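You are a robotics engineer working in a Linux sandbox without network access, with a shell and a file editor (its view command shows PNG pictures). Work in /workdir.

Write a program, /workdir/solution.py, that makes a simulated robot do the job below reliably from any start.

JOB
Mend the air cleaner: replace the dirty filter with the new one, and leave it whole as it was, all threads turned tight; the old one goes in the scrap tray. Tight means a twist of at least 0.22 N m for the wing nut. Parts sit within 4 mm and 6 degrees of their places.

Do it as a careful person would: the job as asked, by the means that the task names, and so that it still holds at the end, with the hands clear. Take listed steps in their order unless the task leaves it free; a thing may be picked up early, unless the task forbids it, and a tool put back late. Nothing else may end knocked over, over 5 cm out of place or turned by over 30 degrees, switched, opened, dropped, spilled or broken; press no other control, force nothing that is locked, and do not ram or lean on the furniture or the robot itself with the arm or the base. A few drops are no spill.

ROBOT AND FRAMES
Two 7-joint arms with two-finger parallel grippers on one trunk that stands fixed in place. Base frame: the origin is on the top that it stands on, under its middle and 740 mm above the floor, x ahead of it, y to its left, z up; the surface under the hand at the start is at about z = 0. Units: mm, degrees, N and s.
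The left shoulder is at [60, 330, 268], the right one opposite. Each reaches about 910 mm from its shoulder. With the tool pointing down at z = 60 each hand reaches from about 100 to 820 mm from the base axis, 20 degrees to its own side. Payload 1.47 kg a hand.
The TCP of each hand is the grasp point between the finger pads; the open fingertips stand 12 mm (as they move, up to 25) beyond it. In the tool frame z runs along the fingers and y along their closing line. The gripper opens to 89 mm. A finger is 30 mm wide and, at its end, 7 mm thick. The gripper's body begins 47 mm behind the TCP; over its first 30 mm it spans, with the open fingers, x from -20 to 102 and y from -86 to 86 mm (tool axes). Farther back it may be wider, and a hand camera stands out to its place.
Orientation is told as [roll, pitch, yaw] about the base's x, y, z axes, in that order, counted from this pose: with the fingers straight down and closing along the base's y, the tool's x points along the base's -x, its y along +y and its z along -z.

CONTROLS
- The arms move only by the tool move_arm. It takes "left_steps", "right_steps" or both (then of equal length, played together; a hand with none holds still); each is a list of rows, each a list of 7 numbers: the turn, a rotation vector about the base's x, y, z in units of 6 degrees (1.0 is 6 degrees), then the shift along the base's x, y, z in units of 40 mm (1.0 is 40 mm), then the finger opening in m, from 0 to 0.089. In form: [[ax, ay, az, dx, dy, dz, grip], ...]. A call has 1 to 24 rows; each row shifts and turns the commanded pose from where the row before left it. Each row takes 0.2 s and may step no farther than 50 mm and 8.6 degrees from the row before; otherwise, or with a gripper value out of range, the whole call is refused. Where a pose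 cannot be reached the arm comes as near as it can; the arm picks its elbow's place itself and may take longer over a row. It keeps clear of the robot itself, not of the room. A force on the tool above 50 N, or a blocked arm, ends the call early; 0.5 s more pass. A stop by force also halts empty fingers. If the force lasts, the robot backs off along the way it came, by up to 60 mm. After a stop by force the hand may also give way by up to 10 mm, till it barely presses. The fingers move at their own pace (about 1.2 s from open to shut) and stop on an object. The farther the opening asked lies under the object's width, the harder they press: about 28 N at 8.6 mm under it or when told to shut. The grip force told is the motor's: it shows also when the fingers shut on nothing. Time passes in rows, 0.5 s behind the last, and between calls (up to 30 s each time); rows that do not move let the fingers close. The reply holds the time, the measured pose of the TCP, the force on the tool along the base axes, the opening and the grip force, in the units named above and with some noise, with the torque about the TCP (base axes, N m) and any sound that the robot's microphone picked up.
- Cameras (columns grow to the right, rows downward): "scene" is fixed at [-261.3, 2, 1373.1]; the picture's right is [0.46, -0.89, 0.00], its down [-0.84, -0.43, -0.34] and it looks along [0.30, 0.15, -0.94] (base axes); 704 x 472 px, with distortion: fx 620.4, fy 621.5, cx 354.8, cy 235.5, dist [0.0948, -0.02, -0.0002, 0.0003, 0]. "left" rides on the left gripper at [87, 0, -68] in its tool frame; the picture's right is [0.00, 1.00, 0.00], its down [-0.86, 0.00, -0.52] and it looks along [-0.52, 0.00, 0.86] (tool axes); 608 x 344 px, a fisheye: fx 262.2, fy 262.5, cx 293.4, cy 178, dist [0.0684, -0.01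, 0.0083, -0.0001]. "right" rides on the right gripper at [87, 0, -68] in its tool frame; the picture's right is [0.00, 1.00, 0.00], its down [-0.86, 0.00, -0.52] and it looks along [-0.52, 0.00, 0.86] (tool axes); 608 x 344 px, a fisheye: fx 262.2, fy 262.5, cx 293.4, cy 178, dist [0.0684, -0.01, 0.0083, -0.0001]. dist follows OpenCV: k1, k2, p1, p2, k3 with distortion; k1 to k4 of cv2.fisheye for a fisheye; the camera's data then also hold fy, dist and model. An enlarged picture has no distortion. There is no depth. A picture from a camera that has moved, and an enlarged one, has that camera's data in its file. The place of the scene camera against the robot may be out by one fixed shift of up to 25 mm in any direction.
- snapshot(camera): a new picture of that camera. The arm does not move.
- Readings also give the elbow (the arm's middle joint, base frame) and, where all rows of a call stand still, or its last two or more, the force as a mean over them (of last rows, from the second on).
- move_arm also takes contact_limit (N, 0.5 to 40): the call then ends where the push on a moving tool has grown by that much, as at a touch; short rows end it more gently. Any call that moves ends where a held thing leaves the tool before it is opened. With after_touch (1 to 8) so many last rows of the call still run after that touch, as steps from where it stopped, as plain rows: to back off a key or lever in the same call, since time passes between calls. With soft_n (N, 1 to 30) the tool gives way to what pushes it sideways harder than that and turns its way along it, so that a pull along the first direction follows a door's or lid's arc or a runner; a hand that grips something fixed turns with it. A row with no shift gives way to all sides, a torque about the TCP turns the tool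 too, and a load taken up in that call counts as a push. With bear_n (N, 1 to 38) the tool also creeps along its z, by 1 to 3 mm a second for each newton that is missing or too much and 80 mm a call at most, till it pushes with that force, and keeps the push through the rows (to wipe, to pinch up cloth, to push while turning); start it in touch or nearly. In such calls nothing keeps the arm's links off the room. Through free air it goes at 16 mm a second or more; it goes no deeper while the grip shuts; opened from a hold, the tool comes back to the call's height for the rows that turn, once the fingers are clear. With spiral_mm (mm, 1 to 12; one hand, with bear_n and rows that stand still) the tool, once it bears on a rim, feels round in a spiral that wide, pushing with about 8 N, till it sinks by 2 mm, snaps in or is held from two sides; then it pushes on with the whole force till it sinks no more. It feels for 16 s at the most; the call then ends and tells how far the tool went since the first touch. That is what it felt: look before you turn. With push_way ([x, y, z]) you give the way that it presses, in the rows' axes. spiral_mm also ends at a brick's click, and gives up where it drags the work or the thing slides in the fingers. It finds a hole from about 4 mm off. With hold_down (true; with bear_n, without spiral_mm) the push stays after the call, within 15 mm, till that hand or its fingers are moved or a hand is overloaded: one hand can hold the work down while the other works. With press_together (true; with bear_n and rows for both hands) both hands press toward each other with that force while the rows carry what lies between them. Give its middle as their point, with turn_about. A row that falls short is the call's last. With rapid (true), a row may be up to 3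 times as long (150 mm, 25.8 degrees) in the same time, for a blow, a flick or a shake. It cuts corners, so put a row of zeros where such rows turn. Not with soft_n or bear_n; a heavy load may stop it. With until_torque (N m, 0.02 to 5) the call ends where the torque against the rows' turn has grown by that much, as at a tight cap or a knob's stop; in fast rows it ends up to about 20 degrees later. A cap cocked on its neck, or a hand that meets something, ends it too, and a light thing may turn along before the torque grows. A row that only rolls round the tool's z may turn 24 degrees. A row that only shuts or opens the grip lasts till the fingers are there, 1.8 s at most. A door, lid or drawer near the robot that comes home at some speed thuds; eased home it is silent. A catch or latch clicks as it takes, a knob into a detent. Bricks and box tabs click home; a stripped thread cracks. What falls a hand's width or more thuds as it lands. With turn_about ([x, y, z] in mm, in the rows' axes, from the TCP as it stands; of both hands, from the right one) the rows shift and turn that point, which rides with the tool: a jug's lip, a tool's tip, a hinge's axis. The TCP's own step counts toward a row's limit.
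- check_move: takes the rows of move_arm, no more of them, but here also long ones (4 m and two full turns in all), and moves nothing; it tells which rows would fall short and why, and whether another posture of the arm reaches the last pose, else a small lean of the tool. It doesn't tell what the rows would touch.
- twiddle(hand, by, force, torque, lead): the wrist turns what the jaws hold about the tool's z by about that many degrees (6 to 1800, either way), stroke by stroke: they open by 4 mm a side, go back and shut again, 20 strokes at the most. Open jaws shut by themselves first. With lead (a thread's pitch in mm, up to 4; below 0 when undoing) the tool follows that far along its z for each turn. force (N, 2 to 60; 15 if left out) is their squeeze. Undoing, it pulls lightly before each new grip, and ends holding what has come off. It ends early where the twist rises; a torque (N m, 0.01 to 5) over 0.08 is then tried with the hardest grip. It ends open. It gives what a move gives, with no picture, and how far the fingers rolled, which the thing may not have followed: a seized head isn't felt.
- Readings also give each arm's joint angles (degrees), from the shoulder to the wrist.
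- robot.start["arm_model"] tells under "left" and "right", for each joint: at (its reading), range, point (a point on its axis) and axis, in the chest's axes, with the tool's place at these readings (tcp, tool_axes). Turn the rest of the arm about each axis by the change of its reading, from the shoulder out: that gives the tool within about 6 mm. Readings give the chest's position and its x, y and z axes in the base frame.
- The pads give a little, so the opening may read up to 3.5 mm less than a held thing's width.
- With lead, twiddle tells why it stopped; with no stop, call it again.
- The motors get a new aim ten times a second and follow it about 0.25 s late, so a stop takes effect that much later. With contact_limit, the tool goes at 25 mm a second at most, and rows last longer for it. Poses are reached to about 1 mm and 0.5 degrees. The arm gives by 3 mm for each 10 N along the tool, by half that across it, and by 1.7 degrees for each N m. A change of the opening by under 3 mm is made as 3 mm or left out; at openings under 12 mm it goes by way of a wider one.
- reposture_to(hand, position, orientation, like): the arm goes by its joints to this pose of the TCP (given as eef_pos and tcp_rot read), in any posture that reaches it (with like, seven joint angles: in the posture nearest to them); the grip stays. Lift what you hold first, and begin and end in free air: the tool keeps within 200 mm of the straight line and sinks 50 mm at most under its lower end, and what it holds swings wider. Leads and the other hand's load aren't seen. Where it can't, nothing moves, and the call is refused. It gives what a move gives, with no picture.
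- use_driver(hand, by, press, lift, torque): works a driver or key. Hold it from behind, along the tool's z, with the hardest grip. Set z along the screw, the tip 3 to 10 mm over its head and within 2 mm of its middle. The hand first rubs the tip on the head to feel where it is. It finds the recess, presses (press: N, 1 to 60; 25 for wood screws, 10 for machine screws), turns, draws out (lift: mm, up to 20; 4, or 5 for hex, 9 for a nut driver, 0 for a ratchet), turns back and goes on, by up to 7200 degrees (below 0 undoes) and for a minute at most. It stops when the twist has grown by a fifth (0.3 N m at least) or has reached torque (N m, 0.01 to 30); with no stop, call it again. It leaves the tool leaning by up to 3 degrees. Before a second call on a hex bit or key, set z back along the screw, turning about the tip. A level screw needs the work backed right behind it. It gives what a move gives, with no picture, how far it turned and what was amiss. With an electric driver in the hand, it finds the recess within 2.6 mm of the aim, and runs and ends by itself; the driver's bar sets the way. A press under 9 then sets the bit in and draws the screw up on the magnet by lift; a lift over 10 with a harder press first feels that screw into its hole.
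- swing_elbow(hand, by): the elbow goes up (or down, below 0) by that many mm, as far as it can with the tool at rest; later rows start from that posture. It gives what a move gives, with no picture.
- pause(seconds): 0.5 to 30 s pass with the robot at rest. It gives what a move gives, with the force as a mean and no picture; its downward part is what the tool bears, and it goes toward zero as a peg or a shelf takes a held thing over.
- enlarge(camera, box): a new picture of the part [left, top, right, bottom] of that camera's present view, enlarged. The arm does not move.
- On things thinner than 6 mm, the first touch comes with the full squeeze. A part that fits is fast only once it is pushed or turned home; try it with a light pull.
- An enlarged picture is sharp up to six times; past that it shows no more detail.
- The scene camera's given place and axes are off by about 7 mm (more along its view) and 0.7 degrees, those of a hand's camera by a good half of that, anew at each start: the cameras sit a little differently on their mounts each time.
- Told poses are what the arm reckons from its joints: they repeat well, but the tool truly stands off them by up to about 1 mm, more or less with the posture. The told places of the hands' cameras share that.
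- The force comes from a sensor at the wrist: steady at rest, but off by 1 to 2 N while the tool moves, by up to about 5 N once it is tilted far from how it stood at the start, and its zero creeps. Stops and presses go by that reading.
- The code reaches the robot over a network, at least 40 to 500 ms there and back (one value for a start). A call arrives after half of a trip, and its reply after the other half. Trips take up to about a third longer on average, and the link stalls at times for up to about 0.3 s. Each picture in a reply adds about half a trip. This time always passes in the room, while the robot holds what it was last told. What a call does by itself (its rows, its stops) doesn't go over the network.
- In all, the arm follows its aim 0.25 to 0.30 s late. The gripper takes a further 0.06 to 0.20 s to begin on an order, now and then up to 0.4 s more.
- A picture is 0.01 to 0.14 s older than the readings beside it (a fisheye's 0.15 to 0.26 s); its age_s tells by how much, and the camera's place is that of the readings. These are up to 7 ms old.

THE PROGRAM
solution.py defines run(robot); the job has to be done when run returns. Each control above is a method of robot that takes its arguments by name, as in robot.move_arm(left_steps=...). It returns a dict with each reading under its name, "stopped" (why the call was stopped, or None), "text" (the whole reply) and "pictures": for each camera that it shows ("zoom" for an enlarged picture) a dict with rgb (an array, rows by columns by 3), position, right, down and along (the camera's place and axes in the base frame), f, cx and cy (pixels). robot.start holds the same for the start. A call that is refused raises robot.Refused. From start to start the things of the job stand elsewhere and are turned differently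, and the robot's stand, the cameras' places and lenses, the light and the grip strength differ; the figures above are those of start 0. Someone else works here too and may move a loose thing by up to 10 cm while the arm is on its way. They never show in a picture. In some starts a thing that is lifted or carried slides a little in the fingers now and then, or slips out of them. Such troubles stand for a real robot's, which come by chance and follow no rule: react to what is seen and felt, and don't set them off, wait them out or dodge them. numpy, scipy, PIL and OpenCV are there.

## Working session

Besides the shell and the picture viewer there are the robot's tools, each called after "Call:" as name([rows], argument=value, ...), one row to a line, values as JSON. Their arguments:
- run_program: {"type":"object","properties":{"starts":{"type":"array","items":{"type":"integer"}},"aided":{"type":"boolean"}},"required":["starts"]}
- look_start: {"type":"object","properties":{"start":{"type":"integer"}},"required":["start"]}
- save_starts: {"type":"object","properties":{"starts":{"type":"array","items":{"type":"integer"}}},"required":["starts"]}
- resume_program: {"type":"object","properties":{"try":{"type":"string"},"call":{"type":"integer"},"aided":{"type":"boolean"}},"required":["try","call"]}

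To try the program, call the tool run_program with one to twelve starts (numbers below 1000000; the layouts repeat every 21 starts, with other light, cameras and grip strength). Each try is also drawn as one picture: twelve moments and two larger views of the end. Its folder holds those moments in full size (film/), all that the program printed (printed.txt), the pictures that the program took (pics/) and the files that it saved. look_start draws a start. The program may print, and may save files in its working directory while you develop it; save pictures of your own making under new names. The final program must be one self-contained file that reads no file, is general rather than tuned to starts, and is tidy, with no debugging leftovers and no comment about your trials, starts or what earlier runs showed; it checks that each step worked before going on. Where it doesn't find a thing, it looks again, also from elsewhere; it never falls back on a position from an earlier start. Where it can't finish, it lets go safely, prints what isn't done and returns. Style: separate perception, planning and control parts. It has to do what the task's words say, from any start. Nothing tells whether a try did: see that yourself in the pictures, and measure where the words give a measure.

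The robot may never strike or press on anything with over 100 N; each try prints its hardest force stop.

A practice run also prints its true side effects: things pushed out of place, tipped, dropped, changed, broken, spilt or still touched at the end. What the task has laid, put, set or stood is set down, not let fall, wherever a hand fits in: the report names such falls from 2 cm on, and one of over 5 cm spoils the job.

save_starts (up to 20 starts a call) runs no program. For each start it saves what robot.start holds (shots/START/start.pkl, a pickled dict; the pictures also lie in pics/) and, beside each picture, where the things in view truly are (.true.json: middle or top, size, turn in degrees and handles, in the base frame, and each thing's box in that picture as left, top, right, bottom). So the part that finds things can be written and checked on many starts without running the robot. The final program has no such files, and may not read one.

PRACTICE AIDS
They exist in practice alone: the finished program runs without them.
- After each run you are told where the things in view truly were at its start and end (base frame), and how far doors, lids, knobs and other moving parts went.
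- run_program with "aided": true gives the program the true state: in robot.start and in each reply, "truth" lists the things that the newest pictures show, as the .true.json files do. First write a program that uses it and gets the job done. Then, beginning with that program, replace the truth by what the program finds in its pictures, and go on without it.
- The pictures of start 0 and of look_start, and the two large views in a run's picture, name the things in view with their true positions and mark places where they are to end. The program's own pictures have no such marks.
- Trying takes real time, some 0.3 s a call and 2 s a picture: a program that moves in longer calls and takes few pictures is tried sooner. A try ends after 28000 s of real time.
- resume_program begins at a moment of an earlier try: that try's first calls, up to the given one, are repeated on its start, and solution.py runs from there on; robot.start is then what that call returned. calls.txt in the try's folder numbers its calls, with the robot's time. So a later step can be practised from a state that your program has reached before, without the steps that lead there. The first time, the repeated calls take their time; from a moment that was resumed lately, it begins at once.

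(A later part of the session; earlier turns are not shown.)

Call:
run_program(starts=[1,2,3,4,5,6], aided=true)

```text
start 1: the program ran to its end; ended at 919 s after 556 calls; force stops 0; side effects: none; picture: runs/023_start1/film.png
truly, at the start (base frame, mm): new filter middle [212.0, 502.0, 25.0], turned -59.0 degrees; air cleaner lid middle [157.0, 170.0, 71.0], turned -90.0 degrees; sealing washer middle [157.0, 170.0, 91.0], turned -90.0 degrees; wing nut middle [157.0, 170.0, 107.0], turned -90.0 degrees; cleaner scrap top [217.0, -110.0, 4.0], turned -90.0 degrees; air cleaner leaflet middle [462.0, 106.0, 133.0], turned -94.0 degrees
truly, at the end (base frame, mm): new filter middle [157.0, 169.0, 40.0], turned -177.0 degrees; air cleaner lid middle [157.0, 170.0, 70.0], turned -158.0 degrees; sealing washer middle [156.0, 170.0, 90.0], turned -96.0 degrees; wing nut middle [157.0, 170.0, 107.0], turned -13.0 degrees; dirty filter middle [218.0, -110.0, 29.0], turned -166.0 degrees; cleaner scrap top [217.0, -110.0, 4.0], turned -90.0 degrees
156.9, 170.2, 122.9] r[-0.1, 0.4, 145.8] F[0.8, 0.4, 1.4] T0.58 g16.0 q[77, 15, 2, 117, -1, 49, 114] 
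      #   aim-pose [0.0, -0.1, 0.0]
      #540 r 3  p[156.9, 170.2, 122.9] r[-0.2, 0.4, 145.6] F[1.0, 2.3, 0.2] T0.51 g16.0 q[77, 15, 2, 117, -1, 49, 114] 
      #   aim-pose [0.0, -0.1, 0.0]
      #541 r 1  p[156.9, 169.8, 122.9] r[-0.1, 0.4, 148.8] F[-0.3, 0.2, 1.5] T-0.07 g15.6 q[77, 15, 2, 117, -1, 49, 111] 
      #   aim-pose [0.0, 0.3, 0.0]
      #542 r 1  p[156.9, 169.8, 122.8] r[-0.1, 0.4, 148.8] F[0.0, 0.9, 0.4] T0.02 g58.1 q[77, 15, 2, 117, -1, 49, 111] 
      #   aim-pose [0.0, 0.3, 0.1]
      #543 r 3  p[156.0, 169.9, 157.9] r[-0.2, 0.4, 148.8] F[0.1, 0.7, -0.3] T0.01 g58.1 q[77, 12, 3, 114, -1, 54, 111] 
      #   aim-pose [0.6, 0.2, -0.0]
  the wing nut takes 0.51 N m
Done: screw the wing nut tight.
      #544 r 8  p[156.6, 169.2, 257.3] r[0.0, 0.1, 178.5] F[-0.1, 1.2, 0.2] T0.03 g58.1 q[74, 6, 6, 104, -1, 69, 81] 
      #   aim-pose [-0.2, -0.3, -0.8]
   @546 examine lid: [156.1 169.   55.1] tilt 0.0 yaw -6 q 0.78 (0.2s)  TRUE [157.0, 170.0, 70.0] z[55.0, 86.0] tilt 0 yaw -158.0
      #547 r 8  p[156.5, 169.5, 171.0] r[0.0, 0.1, 148.8] F[-0.1, 1.6, 0.2] T0.02 g58.1 q[74, 11, 6, 113, -1, 56, 111] 
      #   aim-pose [-0.0, -0.1, -0.1]
   @549 examine wing nut: [156.6 169.   95.9] tilt 0.0 yaw 168 q 0.76 (0.3s)  TRUE [157.0, 170.0, 107.0] z[95.0, 119.0] tilt 0 yaw -13.0
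Done: see that the air cleaner is whole.
      #550 r 3  p[156.7, 169.2, 249.6] r[0.0, 0.1, 148.8] F[0.1, 0.6, -0.4] T0.04 g58.1 q[73, 7, 6, 105, -1, 68, 111] 
      #   aim-pose [-0.2, 0.2, 0.4]
      #551 r 13  p[109.3, -75.4, 400.2] r[-0.2, 0.0, 148.8] F[-0.2, 0.6, -0.4] T0.03 g58.1 q[76, -40, 2, 123, 1, 97, 109] 
      #   aim-pose [0.0, 0.8, -0.2]
      #552 r 24  p[292.7, -213.2, 399.8] r[-0.3, 0.1, -122.3] F[-0.1, 1.0, 0.0] T0.02 g58.1 q[96, -56, -32, 120, -28, 110, 9] 
      #553 r 10  p[320.0, -307.5, 400.4] r[-0.1, 0.2, -85.8] F[-0.1, 1.0, 0.2] T0.01 g58.1 q[102, -72, -33, 117, -39, 125, -28] 
      #   aim-pose [-1.0, 0.2, -0.4]
      #554 r 7  p[458.3, -294.9, 399.7] r[0.0, 0.0, -84.8] F[0.4, 0.9, -0.1] T0.01 g58.1 q[116, -64, -50, 97, -53, 122, -41] 
      #   aim-pose [0.2, -0.1, 0.3]
      #555 r REPOS  p[458.6, -294.9, 399.6] r[0.0, 0.0, -84.9] F[0.0, 1.0, 0.3] T0.01 g58.1 q[33, -15, -23, 103, -6, 91, -85] 
      #556 r REPOS  p[458.4, -295.2, 400.0] r[0.0, 0.0, -84.9] F[0.4, 1.0, -0.2] T0.02 g58.1 q[6, -14, -1, 103, 0, 91, -90] 
Done: take the right hand away.

start 2: the program ran to its end; ended at 911 s after 518 calls; force stops 0; side effects: none; picture: runs/023_start2/film.png
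truly, at the start (base frame, mm): new filter middle [293.0, 446.0, 25.0], turned 75.0 degrees; air cleaner lid middle [157.0, 170.0, 71.0], turned -90.0 degrees; sealing washer middle [157.0, 170.0, 91.0], turned -90.0 degrees; wing nut middle [157.0, 170.0, 107.0], turned -90.0 degrees; cleaner scrap top [217.0, -110.0, 4.0], turned -90.0 degrees; air cleaner leaflet middle [510.0, 285.0, 133.0], turned -91.0 degrees; scrap tray middle [217.0, -110.0, 20.0], turned -90.0 degrees
truly, at the end (base frame, mm): new filter middle [157.0, 171.0, 40.0], turned -21.0 degrees; air cleaner lid middle [157.0, 170.0, 70.0], turned -178.0 degrees; sealing washer middle [157.0, 169.0, 90.0], turned -69.0 degrees; wing nut middle [157.0, 170.0, 107.0], turned 166.0 degrees; dirty filter middle [216.0, -109.0, 29.0], turned -165.0 degrees; cleaner scrap top [217.0, -110.0, 4.0], turned -90.0 degrees
69.8, 122.4] r[-0.1, 0.2, 143.8] F[1.1, -0.4, 0.2] T0.48 g16.0 q[84, 15, -5, 117, 1, 48, 114] 
      #   aim-pose [0.0, 0.0, 0.0]
      #502 r 3  p[156.8, 169.8, 122.4] r[-0.1, 0.2, 143.6] F[-0.1, -0.6, 0.4] T0.61 g16.0 q[84, 15, -5, 117, 1, 48, 115] 
      #   aim-pose [0.0, 0.0, 0.0]
      #503 r 1  p[156.9, 169.7, 122.4] r[-0.1, 0.2, 146.3] F[0.3, -0.9, 0.9] T-0.14 g15.7 q[83, 15, -4, 117, 1, 48, 112] 
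      #   aim-pose [-0.1, 0.1, 0.0]
      #504 r 1  p[156.8, 169.7, 122.3] r[-0.1, 0.2, 146.5] F[0.5, -0.2, 0.1] T0.01 g57.6 q[83, 15, -4, 117, 1, 48, 112] 
      #   aim-pose [0.0, 0.1, 0.1]
      #505 r 3  p[156.3, 169.6, 157.4] r[-0.1, 0.2, 146.5] F[0.2, -0.4, 0.1] T0.01 g57.6 q[83, 12, -4, 115, 1, 54, 112] 
      #   aim-pose [0.4, 0.2, -0.0]
  the wing nut takes 0.61 N m
Done: screw the wing nut tight.
      #506 r 9  p[156.9, 171.2, 256.5] r[-0.1, 0.3, 178.5] F[0.3, -0.4, 0.0] T0.01 g57.6 q[80, 7, -1, 104, 0, 69, 81] 
      #   aim-pose [0.5, -0.3, -0.1]
   @508 examine lid: [157.2 171.1  54.9] tilt 0.0 yaw -87 q 0.75 (0.2s)  TRUE [157.0, 170.0, 70.0] z[55.0, 86.0] tilt 0 yaw -178.0
      #509 r 9  p[156.2, 171.1, 171.0] r[0.0, 0.3, 145.0] F[0.1, -0.5, 0.7] T0.01 g57.6 q[80, 11, -1, 113, 0, 56, 114] 
      #   aim-pose [0.9, -0.5, -0.1]
   @511 examine wing nut: [157.2 169.9  95.5] tilt 0.0 yaw 165 q 0.74 (0.4s)  TRUE [157.0, 170.0, 107.0] z[95.0, 119.0] tilt 0 yaw 166.0
Done: see that the air cleaner is whole.
      #512 r 3  p[156.9, 171.1, 249.8] r[-0.1, 0.2, 145.0] F[0.7, -0.5, -0.1] T0.01 g57.6 q[79, 7, 0, 105, 0, 68, 114] 
      #   aim-pose [-0.7, 0.0, 0.2]
      #513 r 13  p[110.0, -74.8, 399.7] r[0.0, -0.1, 144.9] F[0.1, 0.0, -0.4] T0.01 g57.6 q[84, -40, -3, 122, -2, 97, 116] 
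      #   aim-pose [-1.1, 0.0, 0.3]
      #514 r 24  p[292.1, -213.0, 399.8] r[0.1, -0.1, -123.4] F[0.6, -0.3, -0.2] T0.02 g57.6 q[104, -60, -33, 119, -31, 113, 16] 
      #515 r 10  p[318.9, -307.4, 400.0] r[0.1, 0.1, -85.2] F[-0.1, 0.2, 0.5] T0.0 g57.6 q[110, -76, -31, 116, -41, 130, -23] 
      #   aim-pose [-0.1, -0.1, 0.0]
      #516 r 8  p[458.3, -295.1, 400.4] r[-0.1, 0.1, -85.2] F[0.4, -0.1, 0.4] T0.01 g57.6 q[122, -70, -46, 96, -58, 128, -37] 
      #   aim-pose [0.0, -0.1, -0.4]
      #517 r REPOS  p[458.3, -295.0, 400.0] r[0.0, 0.0, -84.9] F[0.3, -0.2, 0.5] T0.0 g57.6 q[29, -15, -20, 103, -5, 91, -85] 
      #518 r REPOS  p[458.3, -295.1, 400.1] r[0.0, -0.1, -84.9] F[0.7, -0.1, 0.2] T0.0 g57.6 q[6, -14, -1, 103, 0, 91, -90] 
Done: take the right hand away.

start 3: the program ran to its end; ended at 890 s after 509 calls; force stops 0; side effects: none; picture: runs/023_start3/film.png
truly, at the start (base frame, mm): new filter middle [237.0, 457.0, 25.0], turned 104.0 degrees; air cleaner lid middle [157.0, 170.0, 71.0], turned -90.0 degrees; sealing washer middle [157.0, 170.0, 91.0], turned -90.0 degrees; wing nut middle [157.0, 170.0, 107.0], turned -90.0 degrees; cleaner scrap top [217.0, -110.0, 4.0], turned -90.0 degrees; air cleaner leaflet middle [464.0, 213.0, 133.0], turned -95.0 degrees
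truly, at the end (base frame, mm): new filter middle [157.0, 169.0, 40.0], turned 9.0 degrees; air cleaner lid middle [158.0, 170.0, 70.0], turned -178.0 degrees; sealing washer middle [157.0, 170.0, 90.0], turned -98.0 degrees; wing nut middle [157.0, 170.0, 107.0], turned 177.0 degrees; dirty filter middle [217.0, -109.0, 29.0], turned -165.0 degrees; cleaner scrap top [217.0, -110.0, 4.0], turned -90.0 degrees
 170.3, 122.3] r[-0.2, -0.2, 155.0] F[0.9, 0.2, 0.5] T0.73 g16.7 q[78, 15, 1, 117, 0, 48, 104] 
      #   aim-pose [-0.1, -0.2, 0.1]
      #493 r 3  p[157.1, 170.3, 122.3] r[-0.2, -0.2, 154.7] F[0.9, 0.9, 0.7] T0.56 g16.4 q[78, 15, 1, 117, 0, 48, 104] 
      #   aim-pose [-0.1, -0.2, 0.1]
      #494 r 1  p[157.3, 170.2, 122.3] r[-0.2, -0.2, 157.1] F[0.3, -1.0, 1.7] T-0.08 g15.5 q[78, 15, 1, 117, 0, 48, 102] 
      #   aim-pose [-0.3, -0.1, 0.1]
      #495 r 1  p[157.0, 170.3, 122.3] r[-0.2, -0.2, 157.6] F[0.9, -0.4, 1.0] T-0.01 g58.3 q[78, 15, 1, 117, 0, 48, 102] 
      #   aim-pose [0.0, -0.2, 0.1]
      #496 r 3  p[156.8, 169.5, 157.8] r[-0.3, -0.2, 157.6] F[0.6, -0.1, 0.7] T0.0 g58.3 q[78, 12, 2, 115, 0, 53, 102] 
      #   aim-pose [0.4, 0.5, -0.4]
  the wing nut takes 0.56 N m
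Done: screw the wing nut tight.
      #497 r 7  p[157.5, 170.8, 256.1] r[0.2, -0.2, 178.9] F[0.9, 0.2, 1.0] T0.0 g58.3 q[75, 7, 4, 104, 0, 69, 80] 
      #   aim-pose [-0.4, -0.1, 0.1]
   @499 examine lid: [157.1 170.7  55.3] tilt 0.0 yaw -88 q 0.72 (0.2s)  TRUE [158.0, 170.0, 70.0] z[55.0, 86.0] tilt 0 yaw -178.0
      #500 r 9  p[157.1, 170.5, 170.2] r[0.0, -0.2, 147.9] F[0.5, -0.4, 0.7] T0.0 g58.3 q[75, 11, 4, 113, -1, 56, 112] 
      #   aim-pose [-0.4, -0.1, -0.4]
   @502 examine wing nut: [156.6 170.   95.3] tilt 0.0 yaw -3 q 0.71 (0.4s)  TRUE [157.0, 170.0, 107.0] z[95.0, 119.0] tilt 0 yaw 177.0
Done: see that the air cleaner is whole.
      #503 r 3  p[156.8, 170.3, 249.7] r[0.0, -0.2, 147.9] F[0.5, -0.1, 0.2] T-0.01 g58.3 q[75, 7, 5, 105, 0, 68, 111] 
      #   aim-pose [-0.1, 0.1, 0.3]
      #504 r 13  p[109.8, -74.6, 399.8] r[-0.2, -0.2, 147.9] F[0.6, 0.0, 0.7] T0.0 g58.3 q[78, -40, 0, 123, 0, 97, 111] 
      #   aim-pose [-0.5, -0.0, 0.2]
      #505 r 24  p[292.7, -212.3, 399.4] r[0.0, -0.3, -122.6] F[0.4, -0.6, 0.9] T0.01 g58.3 q[98, -57, -33, 120, -29, 110, 11] 
      #506 r 10  p[319.1, -307.3, 400.0] r[-0.2, 0.1, -85.4] F[0.3, -0.4, 0.5] T0.0 g58.3 q[104, -73, -32, 116, -40, 126, -27] 
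      #   aim-pose [-0.2, 0.1, 0.0]
      #507 r 8  p[459.2, -294.4, 400.4] r[-0.3, -0.1, -85.4] F[0.8, 0.0, 0.6] T0.0 g58.3 q[117, -64, -49, 96, -54, 123, -40] 
      #   aim-pose [-0.8, -0.6, -0.4]
      #508 r REPOS  p[459.7, -294.5, 400.4] r[-0.3, -0.1, -85.5] F[0.4, 0.2, 0.8] T-0.01 g58.3 q[33, -14, -23, 102, -6, 91, -84] 
      #509 r REPOS  p[459.4, -293.9, 400.5] r[-0.2, -0.1, -85.4] F[0.5, 0.1, 0.9] T0.0 g58.3 q[5, -13, 0, 102, 0, 91, -89] 
Done: take the right hand away.

start 4: the program ran to its end; ended at 940 s after 512 calls; force stops 0; side effects: none; picture: runs/023_start4/film.png
truly, at the start (base frame, mm): new filter middle [255.0, 440.0, 25.0], turned -24.0 degrees; air cleaner lid middle [157.0, 170.0, 71.0], turned -90.0 degrees; sealing washer middle [157.0, 170.0, 91.0], turned -90.0 degrees; wing nut middle [157.0, 170.0, 107.0], turned -90.0 degrees; cleaner scrap top [217.0, -110.0, 4.0], turned -90.0 degrees; air cleaner leaflet middle [461.0, 58.0, 133.0], turned -94.0 degrees; scrap tray middle [217.0, -110.0, 20.0], turned -90.0 degrees
truly, at the end (base frame, mm): new filter middle [157.0, 171.0, 40.0], turned -124.0 degrees; air cleaner lid middle [157.0, 170.0, 70.0], turned -174.0 degrees; sealing washer middle [157.0, 170.0, 90.0], turned -125.0 degrees; wing nut middle [157.0, 170.0, 107.0], turned -1.0 degrees; dirty filter middle [217.0, -109.0, 29.0], turned -175.0 degrees; cleaner scrap top [217.0, -110.0, 4.0], turned -90.0 degrees
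5.6 q[57, 16, 23, 117, -8, 49, -90] 
      #   aim-pose [-0.2, 0.5, 0.2]
      #496 r 12 {'until_torque': 0.45} p[157.2, 169.6, 123.3] r[0.0, 0.2, -22.4] F[-0.2, 0.4, -0.2] T0.66 g16.0 q[59, 16, 21, 117, -7, 49, -74] 
      #   aim-pose [-0.2, 0.5, 0.3]
      #497 r 3  p[157.2, 169.6, 123.3] r[0.0, 0.1, -22.6] F[-0.1, -0.8, 1.2] T0.47 g16.0 q[59, 16, 21, 117, -7, 49, -73] 
      #   aim-pose [-0.2, 0.5, 0.3]
      #498 r 1  p[157.5, 169.5, 123.3] r[0.0, 0.2, -19.6] F[-0.2, 0.4, -0.3] T-0.07 g15.6 q[58, 16, 22, 117, -7, 49, -76] 
      #   aim-pose [-0.5, 0.6, 0.3]
      #499 r 1  p[157.4, 169.4, 123.3] r[0.0, 0.2, -19.4] F[0.0, 0.5, -0.2] T0.01 g58.0 q[58, 16, 22, 117, -7, 49, -76] 
      #   aim-pose [-0.4, 0.7, 0.3]
      #500 r 3  p[157.3, 168.9, 158.4] r[0.1, 0.2, -19.4] F[0.0, 0.3, -0.7] T0.01 g58.0 q[58, 12, 23, 115, -6, 54, -78] 
      #   aim-pose [-0.3, 1.2, 0.2]
  the wing nut takes 0.47 N m
Done: screw the wing nut tight.
      #501 r 4  p[156.3, 171.0, 257.2] r[0.0, 0.0, -20.9] F[0.1, 0.1, -0.4] T0.01 g58.0 q[57, 7, 24, 104, -3, 69, -78] 
      #   aim-pose [0.5, -0.7, -0.8]
   @503 examine lid: [156.8 170.   55.1] tilt 0.0 yaw -82 q 0.73 (0.2s)  TRUE [157.0, 170.0, 70.0] z[55.0, 86.0] tilt 0 yaw -174.0
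      #504 r 7  p[157.3, 170.5, 170.6] r[-0.1, -0.1, -41.8] F[0.0, 0.5, -0.2] T0.0 g58.0 q[57, 12, 23, 113, -6, 56, -55] 
      #   aim-pose [-0.3, -0.4, 0.7]
   @506 examine wing nut: [157.7 170.4  94.5] tilt 0.0 yaw -1 q 0.64 (0.4s)  TRUE [157.0, 170.0, 107.0] z[95.0, 119.0] tilt 0 yaw -1.0
Done: see that the air cleaner is whole.
      #507 r 3  p[157.5, 170.4, 249.9] r[0.1, 0.0, -41.8] F[0.2, 0.1, -0.5] T0.01 g58.0 q[56, 7, 24, 105, -3, 68, -57] 
      #   aim-pose [-0.5, -0.3, 0.1]
      #508 r 13  p[108.7, -74.9, 399.6] r[0.1, -0.1, -41.8] F[-0.1, 0.7, 0.0] T0.01 g58.0 q[59, -41, 11, 122, 7, 98, -69] 
      #   aim-pose [0.8, 0.0, 0.4]
      #509 r 24  p[316.4, -293.6, 399.8] r[-0.1, -0.1, -83.4] F[-0.2, 0.6, -0.3] T-0.01 g58.0 q[38, -42, -17, 122, -11, 99, -73] 
      #510 r 1  p[318.4, -306.8, 399.5] r[-0.2, -0.2, -85.1] F[-0.1, 0.8, -0.4] T0.0 g58.0 q[37, -43, -18, 122, -12, 99, -73] 
      #   aim-pose [0.6, -0.6, 0.5]
      #511 r 8  p[458.8, -294.9, 400.4] r[0.1, -0.2, -85.1] F[-0.2, 0.4, -0.3] T0.0 g58.0 q[40, -16, -28, 103, -8, 91, -83] 
      #   aim-pose [-0.3, -0.3, -0.4]
      #512 r REPOS  p[458.3, -295.0, 400.1] r[0.0, -0.1, -85.1] F[0.0, 0.8, -0.1] T0.0 g58.0 q[10, -14, -4, 103, -1, 91, -89] 
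Done: take the right hand away.

start 5: the program ran to its end; ended at 889 s after 539 calls; force stops 0; side effects: none; picture: runs/023_start5/film.png
truly, at the start (base frame, mm): new filter middle [247.0, 454.0, 25.0], turned 68.0 degrees; air cleaner lid middle [157.0, 170.0, 71.0], turned -90.0 degrees; sealing washer middle [157.0, 170.0, 91.0], turned -90.0 degrees; wing nut middle [157.0, 170.0, 107.0], turned -90.0 degrees; cleaner scrap top [217.0, -110.0, 4.0], turned -90.0 degrees; air cleaner leaflet middle [462.0, 49.0, 133.0], turned -83.0 degrees; scrap tray middle [217.0, -110.0, 20.0], turned -90.0 degrees
truly, at the end (base frame, mm): new filter middle [156.0, 169.0, 40.0], turned -31.0 degrees; air cleaner lid middle [157.0, 170.0, 70.0], turned -166.0 degrees; sealing washer middle [157.0, 171.0, 90.0], turned -94.0 degrees; wing nut middle [157.0, 170.0, 107.0], turned -178.0 degrees; dirty filter middle [218.0, -110.0, 29.0], turned -167.0 degrees; cleaner scrap top [217.0, -110.0, 4.0], turned -90.0 degrees
.0, 0.0, 0.0]
      #522 r 3  p[156.8, 170.0, 120.7] r[0.1, 0.2, 160.7] F[-1.2, -1.0, 2.0] T0.48 g15.9 q[83, 15, -4, 117, 1, 48, 98] 
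      #   aim-pose [0.1, 0.0, 0.0]
      #523 r 1  p[157.0, 170.0, 120.7] r[0.1, 0.2, 163.8] F[-0.7, -1.1, 1.7] T-0.09 g15.6 q[83, 15, -4, 117, 1, 48, 95] 
      #   aim-pose [-0.1, 0.0, 0.0]
      #524 r 1  p[156.9, 170.0, 120.7] r[0.1, 0.2, 164.0] F[-0.7, -0.1, 0.8] T0.01 g57.6 q[83, 15, -4, 117, 1, 48, 94] 
      #   aim-pose [0.0, 0.0, 0.0]
      #525 r 3  p[157.4, 170.1, 156.2] r[0.0, 0.2, 164.0] F[-0.7, -0.3, 0.7] T0.01 g57.6 q[82, 12, -4, 114, 1, 54, 95] 
      #   aim-pose [-0.6, -0.0, -0.5]
  the wing nut takes 0.48 N m
Done: screw the wing nut tight.
      #526 r 6  p[156.9, 168.5, 256.2] r[0.0, 0.0, 178.4] F[-0.8, -0.4, 0.6] T0.0 g57.6 q[80, 6, -2, 105, 0, 69, 80] 
      #   aim-pose [0.0, 0.5, 0.3]
   @528 examine lid: [156.7 168.8  55.4] tilt 0.0 yaw -69 q 0.75 (0.2s)  TRUE [157.0, 170.0, 70.0] z[55.0, 86.0] tilt 0 yaw -166.0
      #529 r 24  p[156.6, 168.4, 256.3] r[0.0, 0.1, -40.8] F[-0.5, -0.1, 0.8] T0.01 g57.6 q[71, 6, 9, 105, -1, 69, -60] 
      #530 r 3  p[156.5, 169.2, 170.0] r[0.0, 0.1, -40.9] F[-0.6, -0.3, 1.1] T0.02 g57.6 q[76, 11, 3, 114, -1, 56, -60] 
      #   aim-pose [0.3, -0.0, -0.6]
   @532 examine wing nut: [156.9 169.2  95. ] tilt 0.0 yaw 2 q 0.61 (0.4s)  TRUE [157.0, 170.0, 107.0] z[95.0, 119.0] tilt 0 yaw -178.0
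Done: see that the air cleaner is whole.
      #533 r 3  p[157.1, 168.4, 249.8] r[0.0, 0.1, -41.0] F[-0.4, -0.2, 0.6] T0.01 g57.6 q[75, 6, 4, 106, 0, 68, -60] 
      #   aim-pose [-0.3, 0.8, 0.2]
      #534 r 13  p[109.9, -75.9, 400.7] r[0.2, 0.1, -41.0] F[-0.5, -0.2, 0.5] T0.01 g57.6 q[76, -40, 2, 123, 1, 97, -62] 
      #   aim-pose [-0.4, 1.1, -0.7]
      #535 r 24  p[317.4, -294.3, 399.5] r[-0.1, 0.1, -83.1] F[-0.7, -0.2, 0.6] T0.01 g57.6 q[53, -46, -24, 121, -18, 102, -65] 
      #536 r 1  p[319.2, -307.1, 399.2] r[-0.1, 0.1, -85.1] F[-0.7, -0.2, 0.6] T0.02 g57.6 q[52, -47, -25, 121, -18, 102, -64] 
      #   aim-pose [-0.2, -0.2, 0.8]
      #537 r 8  p[458.7, -294.8, 399.3] r[-0.2, 0.1, -85.1] F[-0.8, -0.3, 0.7] T0.01 g57.6 q[60, -20, -44, 102, -14, 93, -77] 
      #   aim-pose [-0.2, -0.3, 0.7]
      #538 r REPOS  p[458.3, -295.3, 400.2] r[0.0, 0.1, -85.0] F[-0.6, -0.2, 0.7] T0.01 g57.6 q[26, -14, -18, 103, -4, 91, -86] 
      #539 r REPOS  p[458.1, -295.1, 400.2] r[0.0, 0.1, -85.0] F[-0.6, -0.3, 0.8] T0.02 g57.6 q[6, -14, -1, 103, 0, 91, -90] 
Done: take the right hand away.

start 6: the program ran to its end; ended at 904 s after 529 calls; force stops 0; side effects: none; picture: runs/023_start6/film.png
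truly, at the start (base frame, mm): new filter middle [363.0, 445.0, 25.0], turned 121.0 degrees; air cleaner lid middle [157.0, 170.0, 71.0], turned -90.0 degrees; sealing washer middle [157.0, 170.0, 91.0], turned -90.0 degrees; wing nut middle [157.0, 170.0, 107.0], turned -90.0 degrees; cleaner scrap top [217.0, -110.0, 4.0], turned -90.0 degrees; air cleaner leaflet middle [519.0, 96.0, 133.0], turned -91.0 degrees; scrap tray middle [217.0, -110.0, 20.0], turned -90.0 degrees
truly, at the end (base frame, mm): new filter middle [157.0, 169.0, 40.0], turned 30.0 degrees; air cleaner lid middle [158.0, 169.0, 70.0], turned -160.0 degrees; sealing washer middle [157.0, 169.0, 90.0], turned -84.0 degrees; wing nut middle [157.0, 170.0, 107.0], turned -12.0 degrees; dirty filter middle [218.0, -111.0, 29.0], turned -136.0 degrees; cleaner scrap top [217.0, -110.0, 4.0], turned -90.0 degrees
.4, 0.0, 145.0] F[-1.7, 4.9, 0.4] T0.82 g17.3 q[72, 15, 8, 117, -3, 48, 116] 
      #   aim-pose [0.8, -0.2, -0.3]
      #513 r 3  p[156.1, 170.2, 122.7] r[-0.5, 0.2, 144.9] F[-0.9, 4.5, 0.3] T0.76 g16.8 q[72, 15, 8, 117, -3, 48, 117] 
      #   aim-pose [0.8, -0.3, -0.3]
      #514 r 1  p[156.7, 170.1, 122.9] r[-0.4, -0.2, 147.4] F[-0.8, 7.1, 0.6] T0.01 g15.7 q[71, 15, 8, 117, -3, 48, 114] 
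      #   aim-pose [0.2, -0.2, -0.5]
      #515 r 1  p[157.1, 169.8, 122.6] r[-0.4, -0.3, 147.5] F[-0.3, 1.3, 0.5] T-0.01 g57.6 q[71, 15, 8, 117, -3, 48, 113] 
      #   aim-pose [-0.2, 0.1, -0.2]
      #516 r 3  p[155.8, 169.6, 158.0] r[-0.4, 0.1, 147.6] F[-0.3, 1.3, 0.5] T-0.02 g57.6 q[71, 12, 9, 115, -2, 53, 113] 
      #   aim-pose [1.1, 0.3, -0.6]
  the wing nut takes 0.76 N m
Done: screw the wing nut tight.
      #517 r 9  p[158.8, 169.5, 256.2] r[0.0, 0.0, 178.9] F[-0.1, 1.2, 0.5] T-0.02 g57.6 q[68, 7, 11, 104, -1, 69, 81] 
      #   aim-pose [-0.8, 0.6, 0.1]
   @519 examine lid: [157.8 169.1  55. ] tilt 0.0 yaw -74 q 0.76 (0.2s)  TRUE [158.0, 169.0, 70.0] z[55.0, 86.0] tilt 0 yaw -160.0
      #520 r 9  p[156.7, 170.8, 170.6] r[0.2, -0.2, 143.9] F[-0.1, 1.2, 0.9] T-0.02 g57.6 q[69, 11, 11, 113, -2, 56, 117] 
      #   aim-pose [0.2, -0.9, -0.5]
   @522 examine wing nut: [156.8 170.   95.7] tilt 0.0 yaw 168 q 0.75 (0.4s)  TRUE [157.0, 170.0, 107.0] z[95.0, 119.0] tilt 0 yaw -12.0
Done: see that the air cleaner is whole.
      #523 r 3  p[156.9, 170.2, 249.3] r[0.1, -0.2, 143.9] F[-0.3, 1.0, 0.0] T-0.02 g57.6 q[68, 7, 11, 105, -1, 68, 116] 
      #   aim-pose [-0.2, 0.6, 0.7]
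      #524 r 13  p[110.0, -76.0, 399.8] r[-0.1, 0.0, 143.9] F[-0.3, 1.0, 0.8] T-0.03 g57.6 q[71, -40, 5, 123, 3, 97, 111] 
      #   aim-pose [-0.7, 1.5, 0.2]
      #525 r 24  p[289.2, -206.6, 399.5] r[-0.1, 0.1, -126.0] F[-0.7, 1.1, 0.3] T-0.02 g57.6 q[91, -53, -30, 120, -25, 107, 10] 
      #526 r 11  p[318.7, -305.9, 399.5] r[0.3, 0.4, -85.2] F[-0.1, 1.3, 0.5] T-0.02 g57.6 q[99, -70, -33, 118, -38, 122, -31] 
      #   aim-pose [0.2, -1.2, 0.5]
      #527 r 8  p[458.7, -295.2, 400.5] r[-0.3, -0.3, -84.8] F[-0.5, 1.1, 0.3] T-0.02 g57.6 q[113, -60, -52, 97, -50, 118, -44] 
      #   aim-pose [-0.3, 0.3, -0.5]
      #528 r REPOS  p[458.5, -295.1, 400.1] r[0.2, 0.0, -84.9] F[-0.3, 1.0, 0.6] T-0.02 g57.6 q[38, -16, -27, 103, -7, 91, -83] 
      #529 r REPOS  p[458.6, -294.8, 400.3] r[0.3, 0.0, -84.9] F[0.1, 1.4, 0.8] T-0.01 g57.6 q[9, -14, -3, 103, -1, 90, -89] 
Done: take the right hand away.
```

```bash
cd /workdir; for s in 1 2 3 4 5 6; do echo "== $s"; grep -v "^      #" runs/023_start$s/printed.txt | grep -v "^Done" | awk '/survey_for|far corner|examine lid|examine dirty/ && !/held/ {next} {print}' | sed -E 's/\([0-9.]+s\)//; s/examine/ex/; s/  +/ /g' | cut -c1-150 | grep -E "calib|held|again|sweep|nut" ; done
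```

```text
== 1
 calib [156.48, 169.37, 55.2] [ 1.8 3.5 -12.3] [0.09, 0.15, 0.06] colour [0.18000000715255737, 0.25999999046325684] [[-0.0, 0.0, -0.2], [0.0, 0.0, -0.
 @38 ex wing nut: [156.9 170.3 96.4] tilt 0.0 yaw 90 q 0.78 TRUE [157.0, 170.0, 107.0] z[95.0, 119.0] tilt 0 yaw -90.0
 @51 ex wing nut: [156.8 169.1 96. ] tilt 0.0 yaw 150 q 0.70 TRUE [157.0, 170.0, 107.0] z[95.0, 119.0] tilt 0 yaw -30.0
 @173 ex_held wing nut: [299.8 170. 81.8] tilt 0.0 yaw -109 q 0.60 TRUE [300.0, 170.0, 94.0] z[81.0, 107.0] tilt 4 yaw 71.0
 @183 ex wing nut: [299.9 170. 0.4] tilt 0.0 yaw -109 q 0.74 TRUE [300.0, 170.0, 12.0] z[0.0, 24.0] tilt 0 yaw 70.0
 @194 ex_held washer: [300.2 70.8 14.7] tilt 0.0 yaw -21 q 0.67 TRUE [301.0, 70.0, 18.0] z[13.0, 23.0] tilt 1 yaw -115.0
 @216 ex_held lid: [ 449.4 -259.8 14.2] tilt 0.0 yaw -71 q 0.81 TRUE [450.0, -259.0, 30.0] z[14.0, 45.0] tilt 0 yaw -161.0
 @241 ex_held dirty filter: [ 218.1 -110.4 51.1] tilt 0.0 yaw -78 q 0.81 TRUE [218.0, -110.0, 77.0] z[51.0, 102.0] tilt 0 yaw -166.0
 calib [212.23, 502.15, 0.0] [ 1. -1.8 -1.3] [0.01, -0.14, -0.1] colour [0.18000000715255737, 0.2800000011920929] [[-0.0, -0.0, 0.1], [0.0, 0.1, -0.2]
 @300 ex_held new filter: [155.9 170.5 119. ] tilt 0.0 yaw -121 q 0.77 TRUE [156.0, 170.0, 144.0] z[119.0, 169.0] tilt 0 yaw -177.0
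 the fingers did not shut on the lid as they should; trying again
 @343 sweep lid: [ 534.9 -285. -0. ] tilt 0.0 yaw -0 q 0.78 / [ 550.7 -270.4 0. ] tilt 0.0 yaw -8 q 0.34 TRUE [537.0, -285.0, 16.0] z[0.0, 31.0] tilt 
 @354 ex_held lid: [155.4 170.2 118.6] tilt 0.0 yaw -4 q 0.78 TRUE [156.0, 170.0, 134.0] z[118.0, 150.0] tilt 0 yaw -158.0
 @376 ex_held washer: [157. 169.3 119.6] tilt 0.0 yaw -0 q 0.67 TRUE [157.0, 170.0, 124.0] z[119.0, 129.0] tilt 1 yaw -96.0
 @390 ex wing nut: [299.8 170. 0.2] tilt 0.0 yaw 71 q 0.76 TRUE [300.0, 170.0, 12.0] z[0.0, 24.0] tilt 0 yaw 70.0
 @397 ex_held wing nut: [156.4 168.8 119.6] tilt 0.0 yaw 90 q 0.71 TRUE [157.0, 169.0, 131.0] z[119.0, 143.0] tilt 0 yaw 89.0
 @503 ex wing nut: [156.4 170. 95.3] tilt 0.0 yaw 59 q 0.67 TRUE [157.0, 170.0, 107.0] z[95.0, 119.0] tilt 0 yaw 59.0
 the wing nut takes 0.51 N m
 @549 ex wing nut: [156.6 169. 95.9] tilt 0.0 yaw 168 q 0.76 TRUE [157.0, 170.0, 107.0] z[95.0, 119.0] tilt 0 yaw -13.0
== 2
 calib [157.07, 170.58, 55.2] [ 1.3 6.1 -2. ] [-0.17, 0.04, 0.04] colour [0.2199999988079071, 0.3199999928474426] [[-0.0, 0.0, -0.1], [-0.0, -0.1, -0.
 @38 ex wing nut: [157.6 171.7 96.4] tilt 0.0 yaw 90 q 0.78 TRUE [157.0, 170.0, 107.0] z[95.0, 119.0] tilt 0 yaw -90.0
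 @49 ex wing nut: [157.6 170.3 95.8] tilt 0.0 yaw 150 q 0.70 TRUE [157.0, 170.0, 107.0] z[95.0, 119.0] tilt 0 yaw -30.0
 @170 ex_held wing nut: [310.6 171.2 81.9] tilt 0.0 yaw -109 q 0.73 TRUE [311.0, 170.0, 93.0] z[81.0, 105.0] tilt 0 yaw 71.0
 @181 ex wing nut: [310.1 168.7 0.1] tilt 0.0 yaw 71 q 0.83 TRUE [310.0, 168.0, 12.0] z[0.0, 24.0] tilt 0 yaw 71.0
 @192 ex_held washer: [300. 60.6 15.1] tilt 0.0 yaw -1 q 0.68 TRUE [300.0, 60.0, 19.0] z[15.0, 24.0] tilt 0 yaw -89.0
 @214 ex_held lid: [480.2 -79. 12.7] tilt 0.0 yaw -54 q 0.80 TRUE [480.0, -80.0, 28.0] z[13.0, 44.0] tilt 0 yaw -140.0
 @239 ex_held dirty filter: [ 218.1 -109.2 51. ] tilt 0.0 yaw -91 q 0.82 TRUE [217.0, -110.0, 77.0] z[51.0, 102.0] tilt 0 yaw -165.0
 calib [293.57, 445.8, 0.0] [ 6.6 -4. 3.2] [0.13, -0.1, -0.18] colour [0.1899999976158142, 0.30000001192092896] [[-0.0, -0.0, -0.0], [-0.0, -0.0, -0.1
 @293 ex_held new filter: [159.1 170.2 119.4] tilt 0.0 yaw -76 q 0.73 TRUE [158.0, 171.0, 145.0] z[119.0, 170.0] tilt 0 yaw -21.0
 @330 ex_held lid: [157.4 170.1 119. ] tilt 0.0 yaw -88 q 0.71 TRUE [157.0, 169.0, 134.0] z[118.0, 151.0] tilt 0 yaw -178.0
 @352 ex_held washer: [157.2 170.6 120.1] tilt 0.0 yaw 17 q 0.64 TRUE [157.0, 169.0, 124.0] z[120.0, 129.0] tilt 0 yaw -69.0
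 @366 ex wing nut: [310.2 168.6 0.3] tilt 0.0 yaw 70 q 0.82 TRUE [310.0, 168.0, 12.0] z[0.0, 24.0] tilt 0 yaw 71.0
 @376 ex_held wing nut: [157.7 172.5 119.3] tilt 0.0 yaw -100 q 0.64 TRUE [158.0, 171.0, 131.0] z[119.0, 143.0] tilt 0 yaw -100.0
 @482 ex wing nut: [157.2 171. 95.1] tilt 0.0 yaw 55 q 0.62 TRUE [157.0, 170.0, 107.0] z[95.0, 119.0] tilt 0 yaw -125.0
 the wing nut takes 0.61 N m
 @511 ex wing nut: [157.2 169.9 95.5] tilt 0.0 yaw 165 q 0.74 TRUE [157.0, 170.0, 107.0] z[95.0, 119.0] tilt 0 yaw 166.0
== 3
 calib [156.66, 170.35, 55.2] [ 0.5 0. -1.2] [0.19, -0.12, -0.08] colour [0.18000000715255737, 0.30000001192092896] [[-0.0, -0.0, 0.1], [-0.1, 0.0, -0
 @38 ex wing nut: [156.5 171.6 96.6] tilt 0.0 yaw 90 q 0.70 TRUE [157.0, 170.0, 107.0] z[95.0, 119.0] tilt 0 yaw -90.0
 @49 ex wing nut: [157.2 170.7 95.8] tilt 0.0 yaw 150 q 0.64 TRUE [157.0, 170.0, 107.0] z[95.0, 119.0] tilt 0 yaw -31.0
 @164 ex_held wing nut: [ 349.3 -290.4 13.9] tilt 0.0 yaw -159 q 0.76 TRUE [350.0, -290.0, 27.0] z[15.0, 39.0] tilt 0 yaw -159.0
 @174 ex wing nut: [ 349.9 -289. 0.3] tilt 0.0 yaw -159 q 0.70 TRUE [351.0, -289.0, 12.0] z[0.0, 24.0] tilt 0 yaw -159.0
 @186 ex_held washer: [299.6 180. 82.9] tilt 0.0 yaw -21 q 0.61 TRUE [300.0, 180.0, 87.0] z[83.0, 92.0] tilt 0 yaw -109.0
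 @208 ex_held lid: [ 479. -160.3 13.6] tilt 0.0 yaw -58 q 0.73 TRUE [480.0, -161.0, 29.0] z[14.0, 45.0] tilt 0 yaw -151.0
 @233 ex_held dirty filter: [ 216.9 -108. 52.7] tilt 0.0 yaw -95 q 0.63 TRUE [217.0, -109.0, 78.0] z[53.0, 104.0] tilt 0 yaw -165.0
 calib [237.18, 457.43, 0.0] [-1.9 0.3 -2.9] [0.72, -0.12, -0.03] colour [0.17000000178813934, 0.3199999928474426] [[-0.0, 0.0, -0.0], [-0.1, 0.1, 0.0
 @290 ex_held new filter: [158.7 172.6 119.4] tilt 0.0 yaw -87 q 0.77 TRUE [158.0, 172.0, 144.0] z[119.0, 170.0] tilt 0 yaw 9.0
 @330 ex_held lid: [156.3 170. 119.1] tilt 0.0 yaw -84 q 0.70 TRUE [157.0, 170.0, 135.0] z[119.0, 151.0] tilt 0 yaw -178.0
 @352 ex_held washer: [156.5 170.6 119.8] tilt 0.0 yaw -12 q 0.57 TRUE [157.0, 170.0, 124.0] z[120.0, 129.0] tilt 0 yaw -98.0
 @367 ex wing nut: [ 350.1 -289.2 0.1] tilt 0.0 yaw -159 q 0.70 TRUE [351.0, -289.0, 12.0] z[0.0, 24.0] tilt 0 yaw -159.0
 @375 ex_held wing nut: [157.2 171.8 118.3] tilt 0.0 yaw -90 q 0.63 TRUE [158.0, 171.0, 131.0] z[119.0, 143.0] tilt 0 yaw -90.0
 @477 ex wing nut: [156.4 170.5 95. ] tilt 0.0 yaw -122 q 0.59 TRUE [157.0, 170.0, 107.0] z[95.0, 119.0] tilt 0 yaw -122.0
 the wing nut takes 0.56 N m
 @502 ex wing nut: [156.6 170. 95.3] tilt 0.0 yaw -3 q 0.71 TRUE [157.0, 170.0, 107.0] z[95.0, 119.0] tilt 0 yaw 177.0
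== 4
 calib [157.02, 170.09, 55.2] [-5.8 -2.7 -2.4] [0.01, 0.03, 0.13] colour [0.12999999523162842, 0.27000001072883606] [[0.0, 0.0, 0.0], [0.0, -0.2, -0.1
 @39 ex wing nut: [157.3 171.2 96.3] tilt 0.0 yaw 90 q 0.73 TRUE [157.0, 170.0, 107.0] z[95.0, 119.0] tilt 0 yaw -90.0
 @52 ex wing nut: [157.7 170.2 95.7] tilt 0.0 yaw 150 q 0.67 TRUE [157.0, 170.0, 107.0] z[95.0, 119.0] tilt 0 yaw -30.0
 @173 ex_held wing nut: [301.2 171.6 80. ] tilt 0.0 yaw -110 q 0.72 TRUE [300.0, 171.0, 93.0] z[80.0, 105.0] tilt 1 yaw 70.0
 @183 ex wing nut: [299.2 169.7 0.5] tilt 0.0 yaw -110 q 0.75 TRUE [299.0, 169.0, 12.0] z[0.0, 24.0] tilt 0 yaw 70.0
 @194 ex_held washer: [300.3 60.2 34.6] tilt 0.0 yaw -52 q 0.64 TRUE [300.0, 60.0, 39.0] z[34.0, 43.0] tilt 0 yaw -141.0
 the washer left the fingers; trying again
 @214 ex_held lid: [ 388.9 -299.4 50.5] tilt 0.0 yaw -78 q 0.78 TRUE [389.0, -300.0, 66.0] z[50.0, 82.0] tilt 0 yaw -169.0
 @239 ex_held dirty filter: [ 218.3 -111.2 43.6] tilt 0.0 yaw -96 q 0.73 TRUE [218.0, -111.0, 70.0] z[44.0, 97.0] tilt 1 yaw -175.0
 calib [255.86, 439.05, 0.0] [2.4 1.9 0.8] [-0.4, -0.04, -0.08] colour [0.15000000596046448, 0.25] [[-0.0, -0.1, -0.1], [-0.1, 0.0, -0.2], [0.0, 0.1, 
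 @296 ex_held new filter: [156.1 169.7 116.6] tilt 0.0 yaw -75 q 0.73 TRUE [156.0, 170.0, 142.0] z[116.0, 167.0] tilt 0 yaw -124.0
 @335 ex_held lid: [157.6 170.2 119.2] tilt 0.0 yaw -83 q 0.78 TRUE [157.0, 170.0, 134.0] z[118.0, 150.0] tilt 0 yaw -174.0
 @357 ex_held washer: [157.2 169.2 119.8] tilt 0.0 yaw 29 q 0.63 TRUE [157.0, 169.0, 124.0] z[119.0, 128.0] tilt 0 yaw -125.0
 @371 ex wing nut: [299.3 169.7 0.3] tilt 0.0 yaw -110 q 0.76 TRUE [299.0, 169.0, 12.0] z[0.0, 24.0] tilt 0 yaw 70.0
 @378 ex_held wing nut: [156.3 170.8 118.3] tilt 0.0 yaw -100 q 0.74 TRUE [156.0, 170.0, 131.0] z[119.0, 143.0] tilt 0 yaw 80.0
 @485 ex wing nut: [157.2 170.6 95.2] tilt 0.0 yaw -132 q 0.67 TRUE [157.0, 170.0, 107.0] z[95.0, 119.0] tilt 0 yaw 48.0
 the wing nut takes 0.47 N m
 @506 ex wing nut: [157.7 170.4 94.5] tilt 0.0 yaw -1 q 0.64 TRUE [157.0, 170.0, 107.0] z[95.0, 119.0] tilt 0 yaw -1.0
== 5
 calib [156.81, 169.15, 55.2] [ 0.4 -2.3 6.6] [-0.31, -0.03, -0.02] colour [0.14000000059604645, 0.25999999046325684] [[0.0, 0.0, 0.1], [-0.0, 0.0, -0
 @38 ex wing nut: [156.9 169.9 96.1] tilt 0.0 yaw 90 q 0.74 TRUE [157.0, 170.0, 107.0] z[95.0, 119.0] tilt 0 yaw -90.0
 @51 ex wing nut: [157.2 169.3 95.8] tilt 0.0 yaw 150 q 0.67 TRUE [157.0, 170.0, 107.0] z[95.0, 119.0] tilt 0 yaw -31.0
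 @166 ex_held wing nut: [ 569.6 -320.5 18. ] tilt 0.0 yaw -170 q 0.77 TRUE [570.0, -321.0, 28.0] z[16.0, 40.0] tilt 0 yaw -170.0
 @177 ex wing nut: [ 570.2 -321.5 0.7] tilt 0.0 yaw 10 q 0.77 TRUE [570.0, -321.0, 12.0] z[0.0, 24.0] tilt 0 yaw -170.0
 @191 ex_held washer: [300. 60.1 14.8] tilt 0.0 yaw -20 q 0.62 TRUE [300.0, 61.0, 18.0] z[14.0, 23.0] tilt 0 yaw -111.0
 @213 ex_held lid: [ 391.3 -300.1 83.7] tilt 0.0 yaw -65 q 0.78 TRUE [391.0, -300.0, 99.0] z[83.0, 115.0] tilt 0 yaw -162.0
 @238 ex_held dirty filter: [ 219.8 -110.5 52. ] tilt 0.0 yaw -89 q 0.76 TRUE [219.0, -110.0, 77.0] z[52.0, 103.0] tilt 0 yaw -167.0
 calib [246.87, 454.43, 0.0] [1.6 4.5 4.2] [-0.32, -0.29, -0.18] colour [0.15000000596046448, 0.25999999046325684] [[-0.0, -0.2, -0.1], [0.0, 0.1, -0.
 the new filter left the fingers; trying again
 @311 ex_held new filter: [155.2 169.3 119.4] tilt 0.0 yaw -82 q 0.60 TRUE [154.0, 170.0, 144.0] z[119.0, 170.0] tilt 0 yaw -31.0
 @352 ex_held lid: [156.9 169.6 118.8] tilt 0.0 yaw -71 q 0.76 TRUE [157.0, 170.0, 134.0] z[118.0, 150.0] tilt 0 yaw -166.0
 @374 ex_held washer: [157.2 168.8 120.5] tilt 0.0 yaw 4 q 0.63 TRUE [157.0, 170.0, 125.0] z[120.0, 130.0] tilt 1 yaw -94.0
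 @389 ex wing nut: [ 570.1 -321.5 0.4] tilt 0.0 yaw -170 q 0.77 TRUE [570.0, -321.0, 12.0] z[0.0, 24.0] tilt 0 yaw -170.0
 @397 ex_held wing nut: [157.6 168.8 119.9] tilt 0.0 yaw -100 q 0.73 TRUE [157.0, 170.0, 132.0] z[120.0, 145.0] tilt 0 yaw -100.0
 @504 ex wing nut: [157.1 169.5 95.4] tilt 0.0 yaw -131 q 0.66 TRUE [157.0, 170.0, 107.0] z[95.0, 119.0] tilt 0 yaw -131.0
 the wing nut takes 0.48 N m
 @532 ex wing nut: [156.9 169.2 95. ] tilt 0.0 yaw 2 q 0.61 TRUE [157.0, 170.0, 107.0] z[95.0, 119.0] tilt 0 yaw -178.0
== 6
 calib [156.88, 169.86, 55.2] [ 0.9 -6.1 -6.6] [-0.08, 0.08, 0.04] colour [0.23999999463558197, 0.3700000047683716] [[0.0, 0.0, 0.2], [-0.0, -0.0, -0.
 @38 ex wing nut: [156.5 170.3 96.4] tilt 0.0 yaw 90 q 0.78 TRUE [157.0, 170.0, 107.0] z[95.0, 119.0] tilt 0 yaw -90.0
 @49 ex wing nut: [156.9 170.4 95.7] tilt 0.0 yaw 150 q 0.66 TRUE [157.0, 170.0, 107.0] z[95.0, 119.0] tilt 0 yaw -30.0
 @171 ex_held wing nut: [310.2 169.7 81.8] tilt 0.0 yaw 110 q 0.62 TRUE [311.0, 170.0, 94.0] z[81.0, 106.0] tilt 4 yaw -69.0
 @181 ex wing nut: [309.8 168.9 0. ] tilt 0.0 yaw 111 q 0.81 TRUE [310.0, 169.0, 12.0] z[0.0, 24.0] tilt 0 yaw -69.0
 @192 ex_held washer: [309.6 71.2 17.6] tilt 0.0 yaw -22 q 0.69 TRUE [310.0, 71.0, 21.0] z[17.0, 26.0] tilt 0 yaw -107.0
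 @214 ex_held lid: [ 469.8 -260.9 14.2] tilt 0.0 yaw -69 q 0.76 TRUE [470.0, -261.0, 30.0] z[14.0, 46.0] tilt 0 yaw -160.0
 @239 ex_held dirty filter: [ 217.7 -109.7 51.6] tilt 0.0 yaw -54 q 0.73 TRUE [219.0, -110.0, 77.0] z[51.0, 102.0] tilt 0 yaw -136.0
 calib [363.77, 445.91, 0.0] [-1.6 1.4 -5. ] [0.57, 0.03, 0.03] colour [0.20000000298023224, 0.3400000035762787] [[-0.0, 0.1, 0.0], [0.0, 0.0, -0.1], 
 @294 ex_held new filter: [156.7 170.7 119.5] tilt 0.0 yaw -78 q 0.73 TRUE [157.0, 170.0, 145.0] z[119.0, 171.0] tilt 0 yaw 30.0
 @333 ex_held lid: [156.3 170. 118.8] tilt 0.0 yaw -79 q 0.75 TRUE [157.0, 170.0, 134.0] z[118.0, 150.0] tilt 0 yaw -160.0
 @355 ex_held washer: [155.9 168.5 119. ] tilt 0.0 yaw -2 q 0.60 TRUE [156.0, 169.0, 123.0] z[119.0, 128.0] tilt 0 yaw -84.0
 @363 ex_held washer: [156.9 170. 101.3] tilt 0.0 yaw -7 q 0.64 TRUE [157.0, 171.0, 106.0] z[101.0, 110.0] tilt 0 yaw -84.0
 @375 ex wing nut: [309.8 168.9 -0.1] tilt 0.0 yaw -69 q 0.81 TRUE [310.0, 169.0, 12.0] z[0.0, 24.0] tilt 0 yaw -69.0
 @383 ex_held wing nut: [156.6 169.2 117.7] tilt 0.0 yaw 80 q 0.71 TRUE [156.0, 170.0, 130.0] z[118.0, 142.0] tilt 0 yaw 80.0
 @498 ex wing nut: [156.6 169.7 95.1] tilt 0.0 yaw 54 q 0.65 TRUE [157.0, 170.0, 107.0] z[95.0, 119.0] tilt 0 yaw 54.0
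 the wing nut takes 0.76 N m
 @522 ex wing nut: [156.8 170. 95.7] tilt 0.0 yaw 168 q 0.75 TRUE [157.0, 170.0, 107.0] z[95.0, 119.0] tilt 0 yaw -12.0
```

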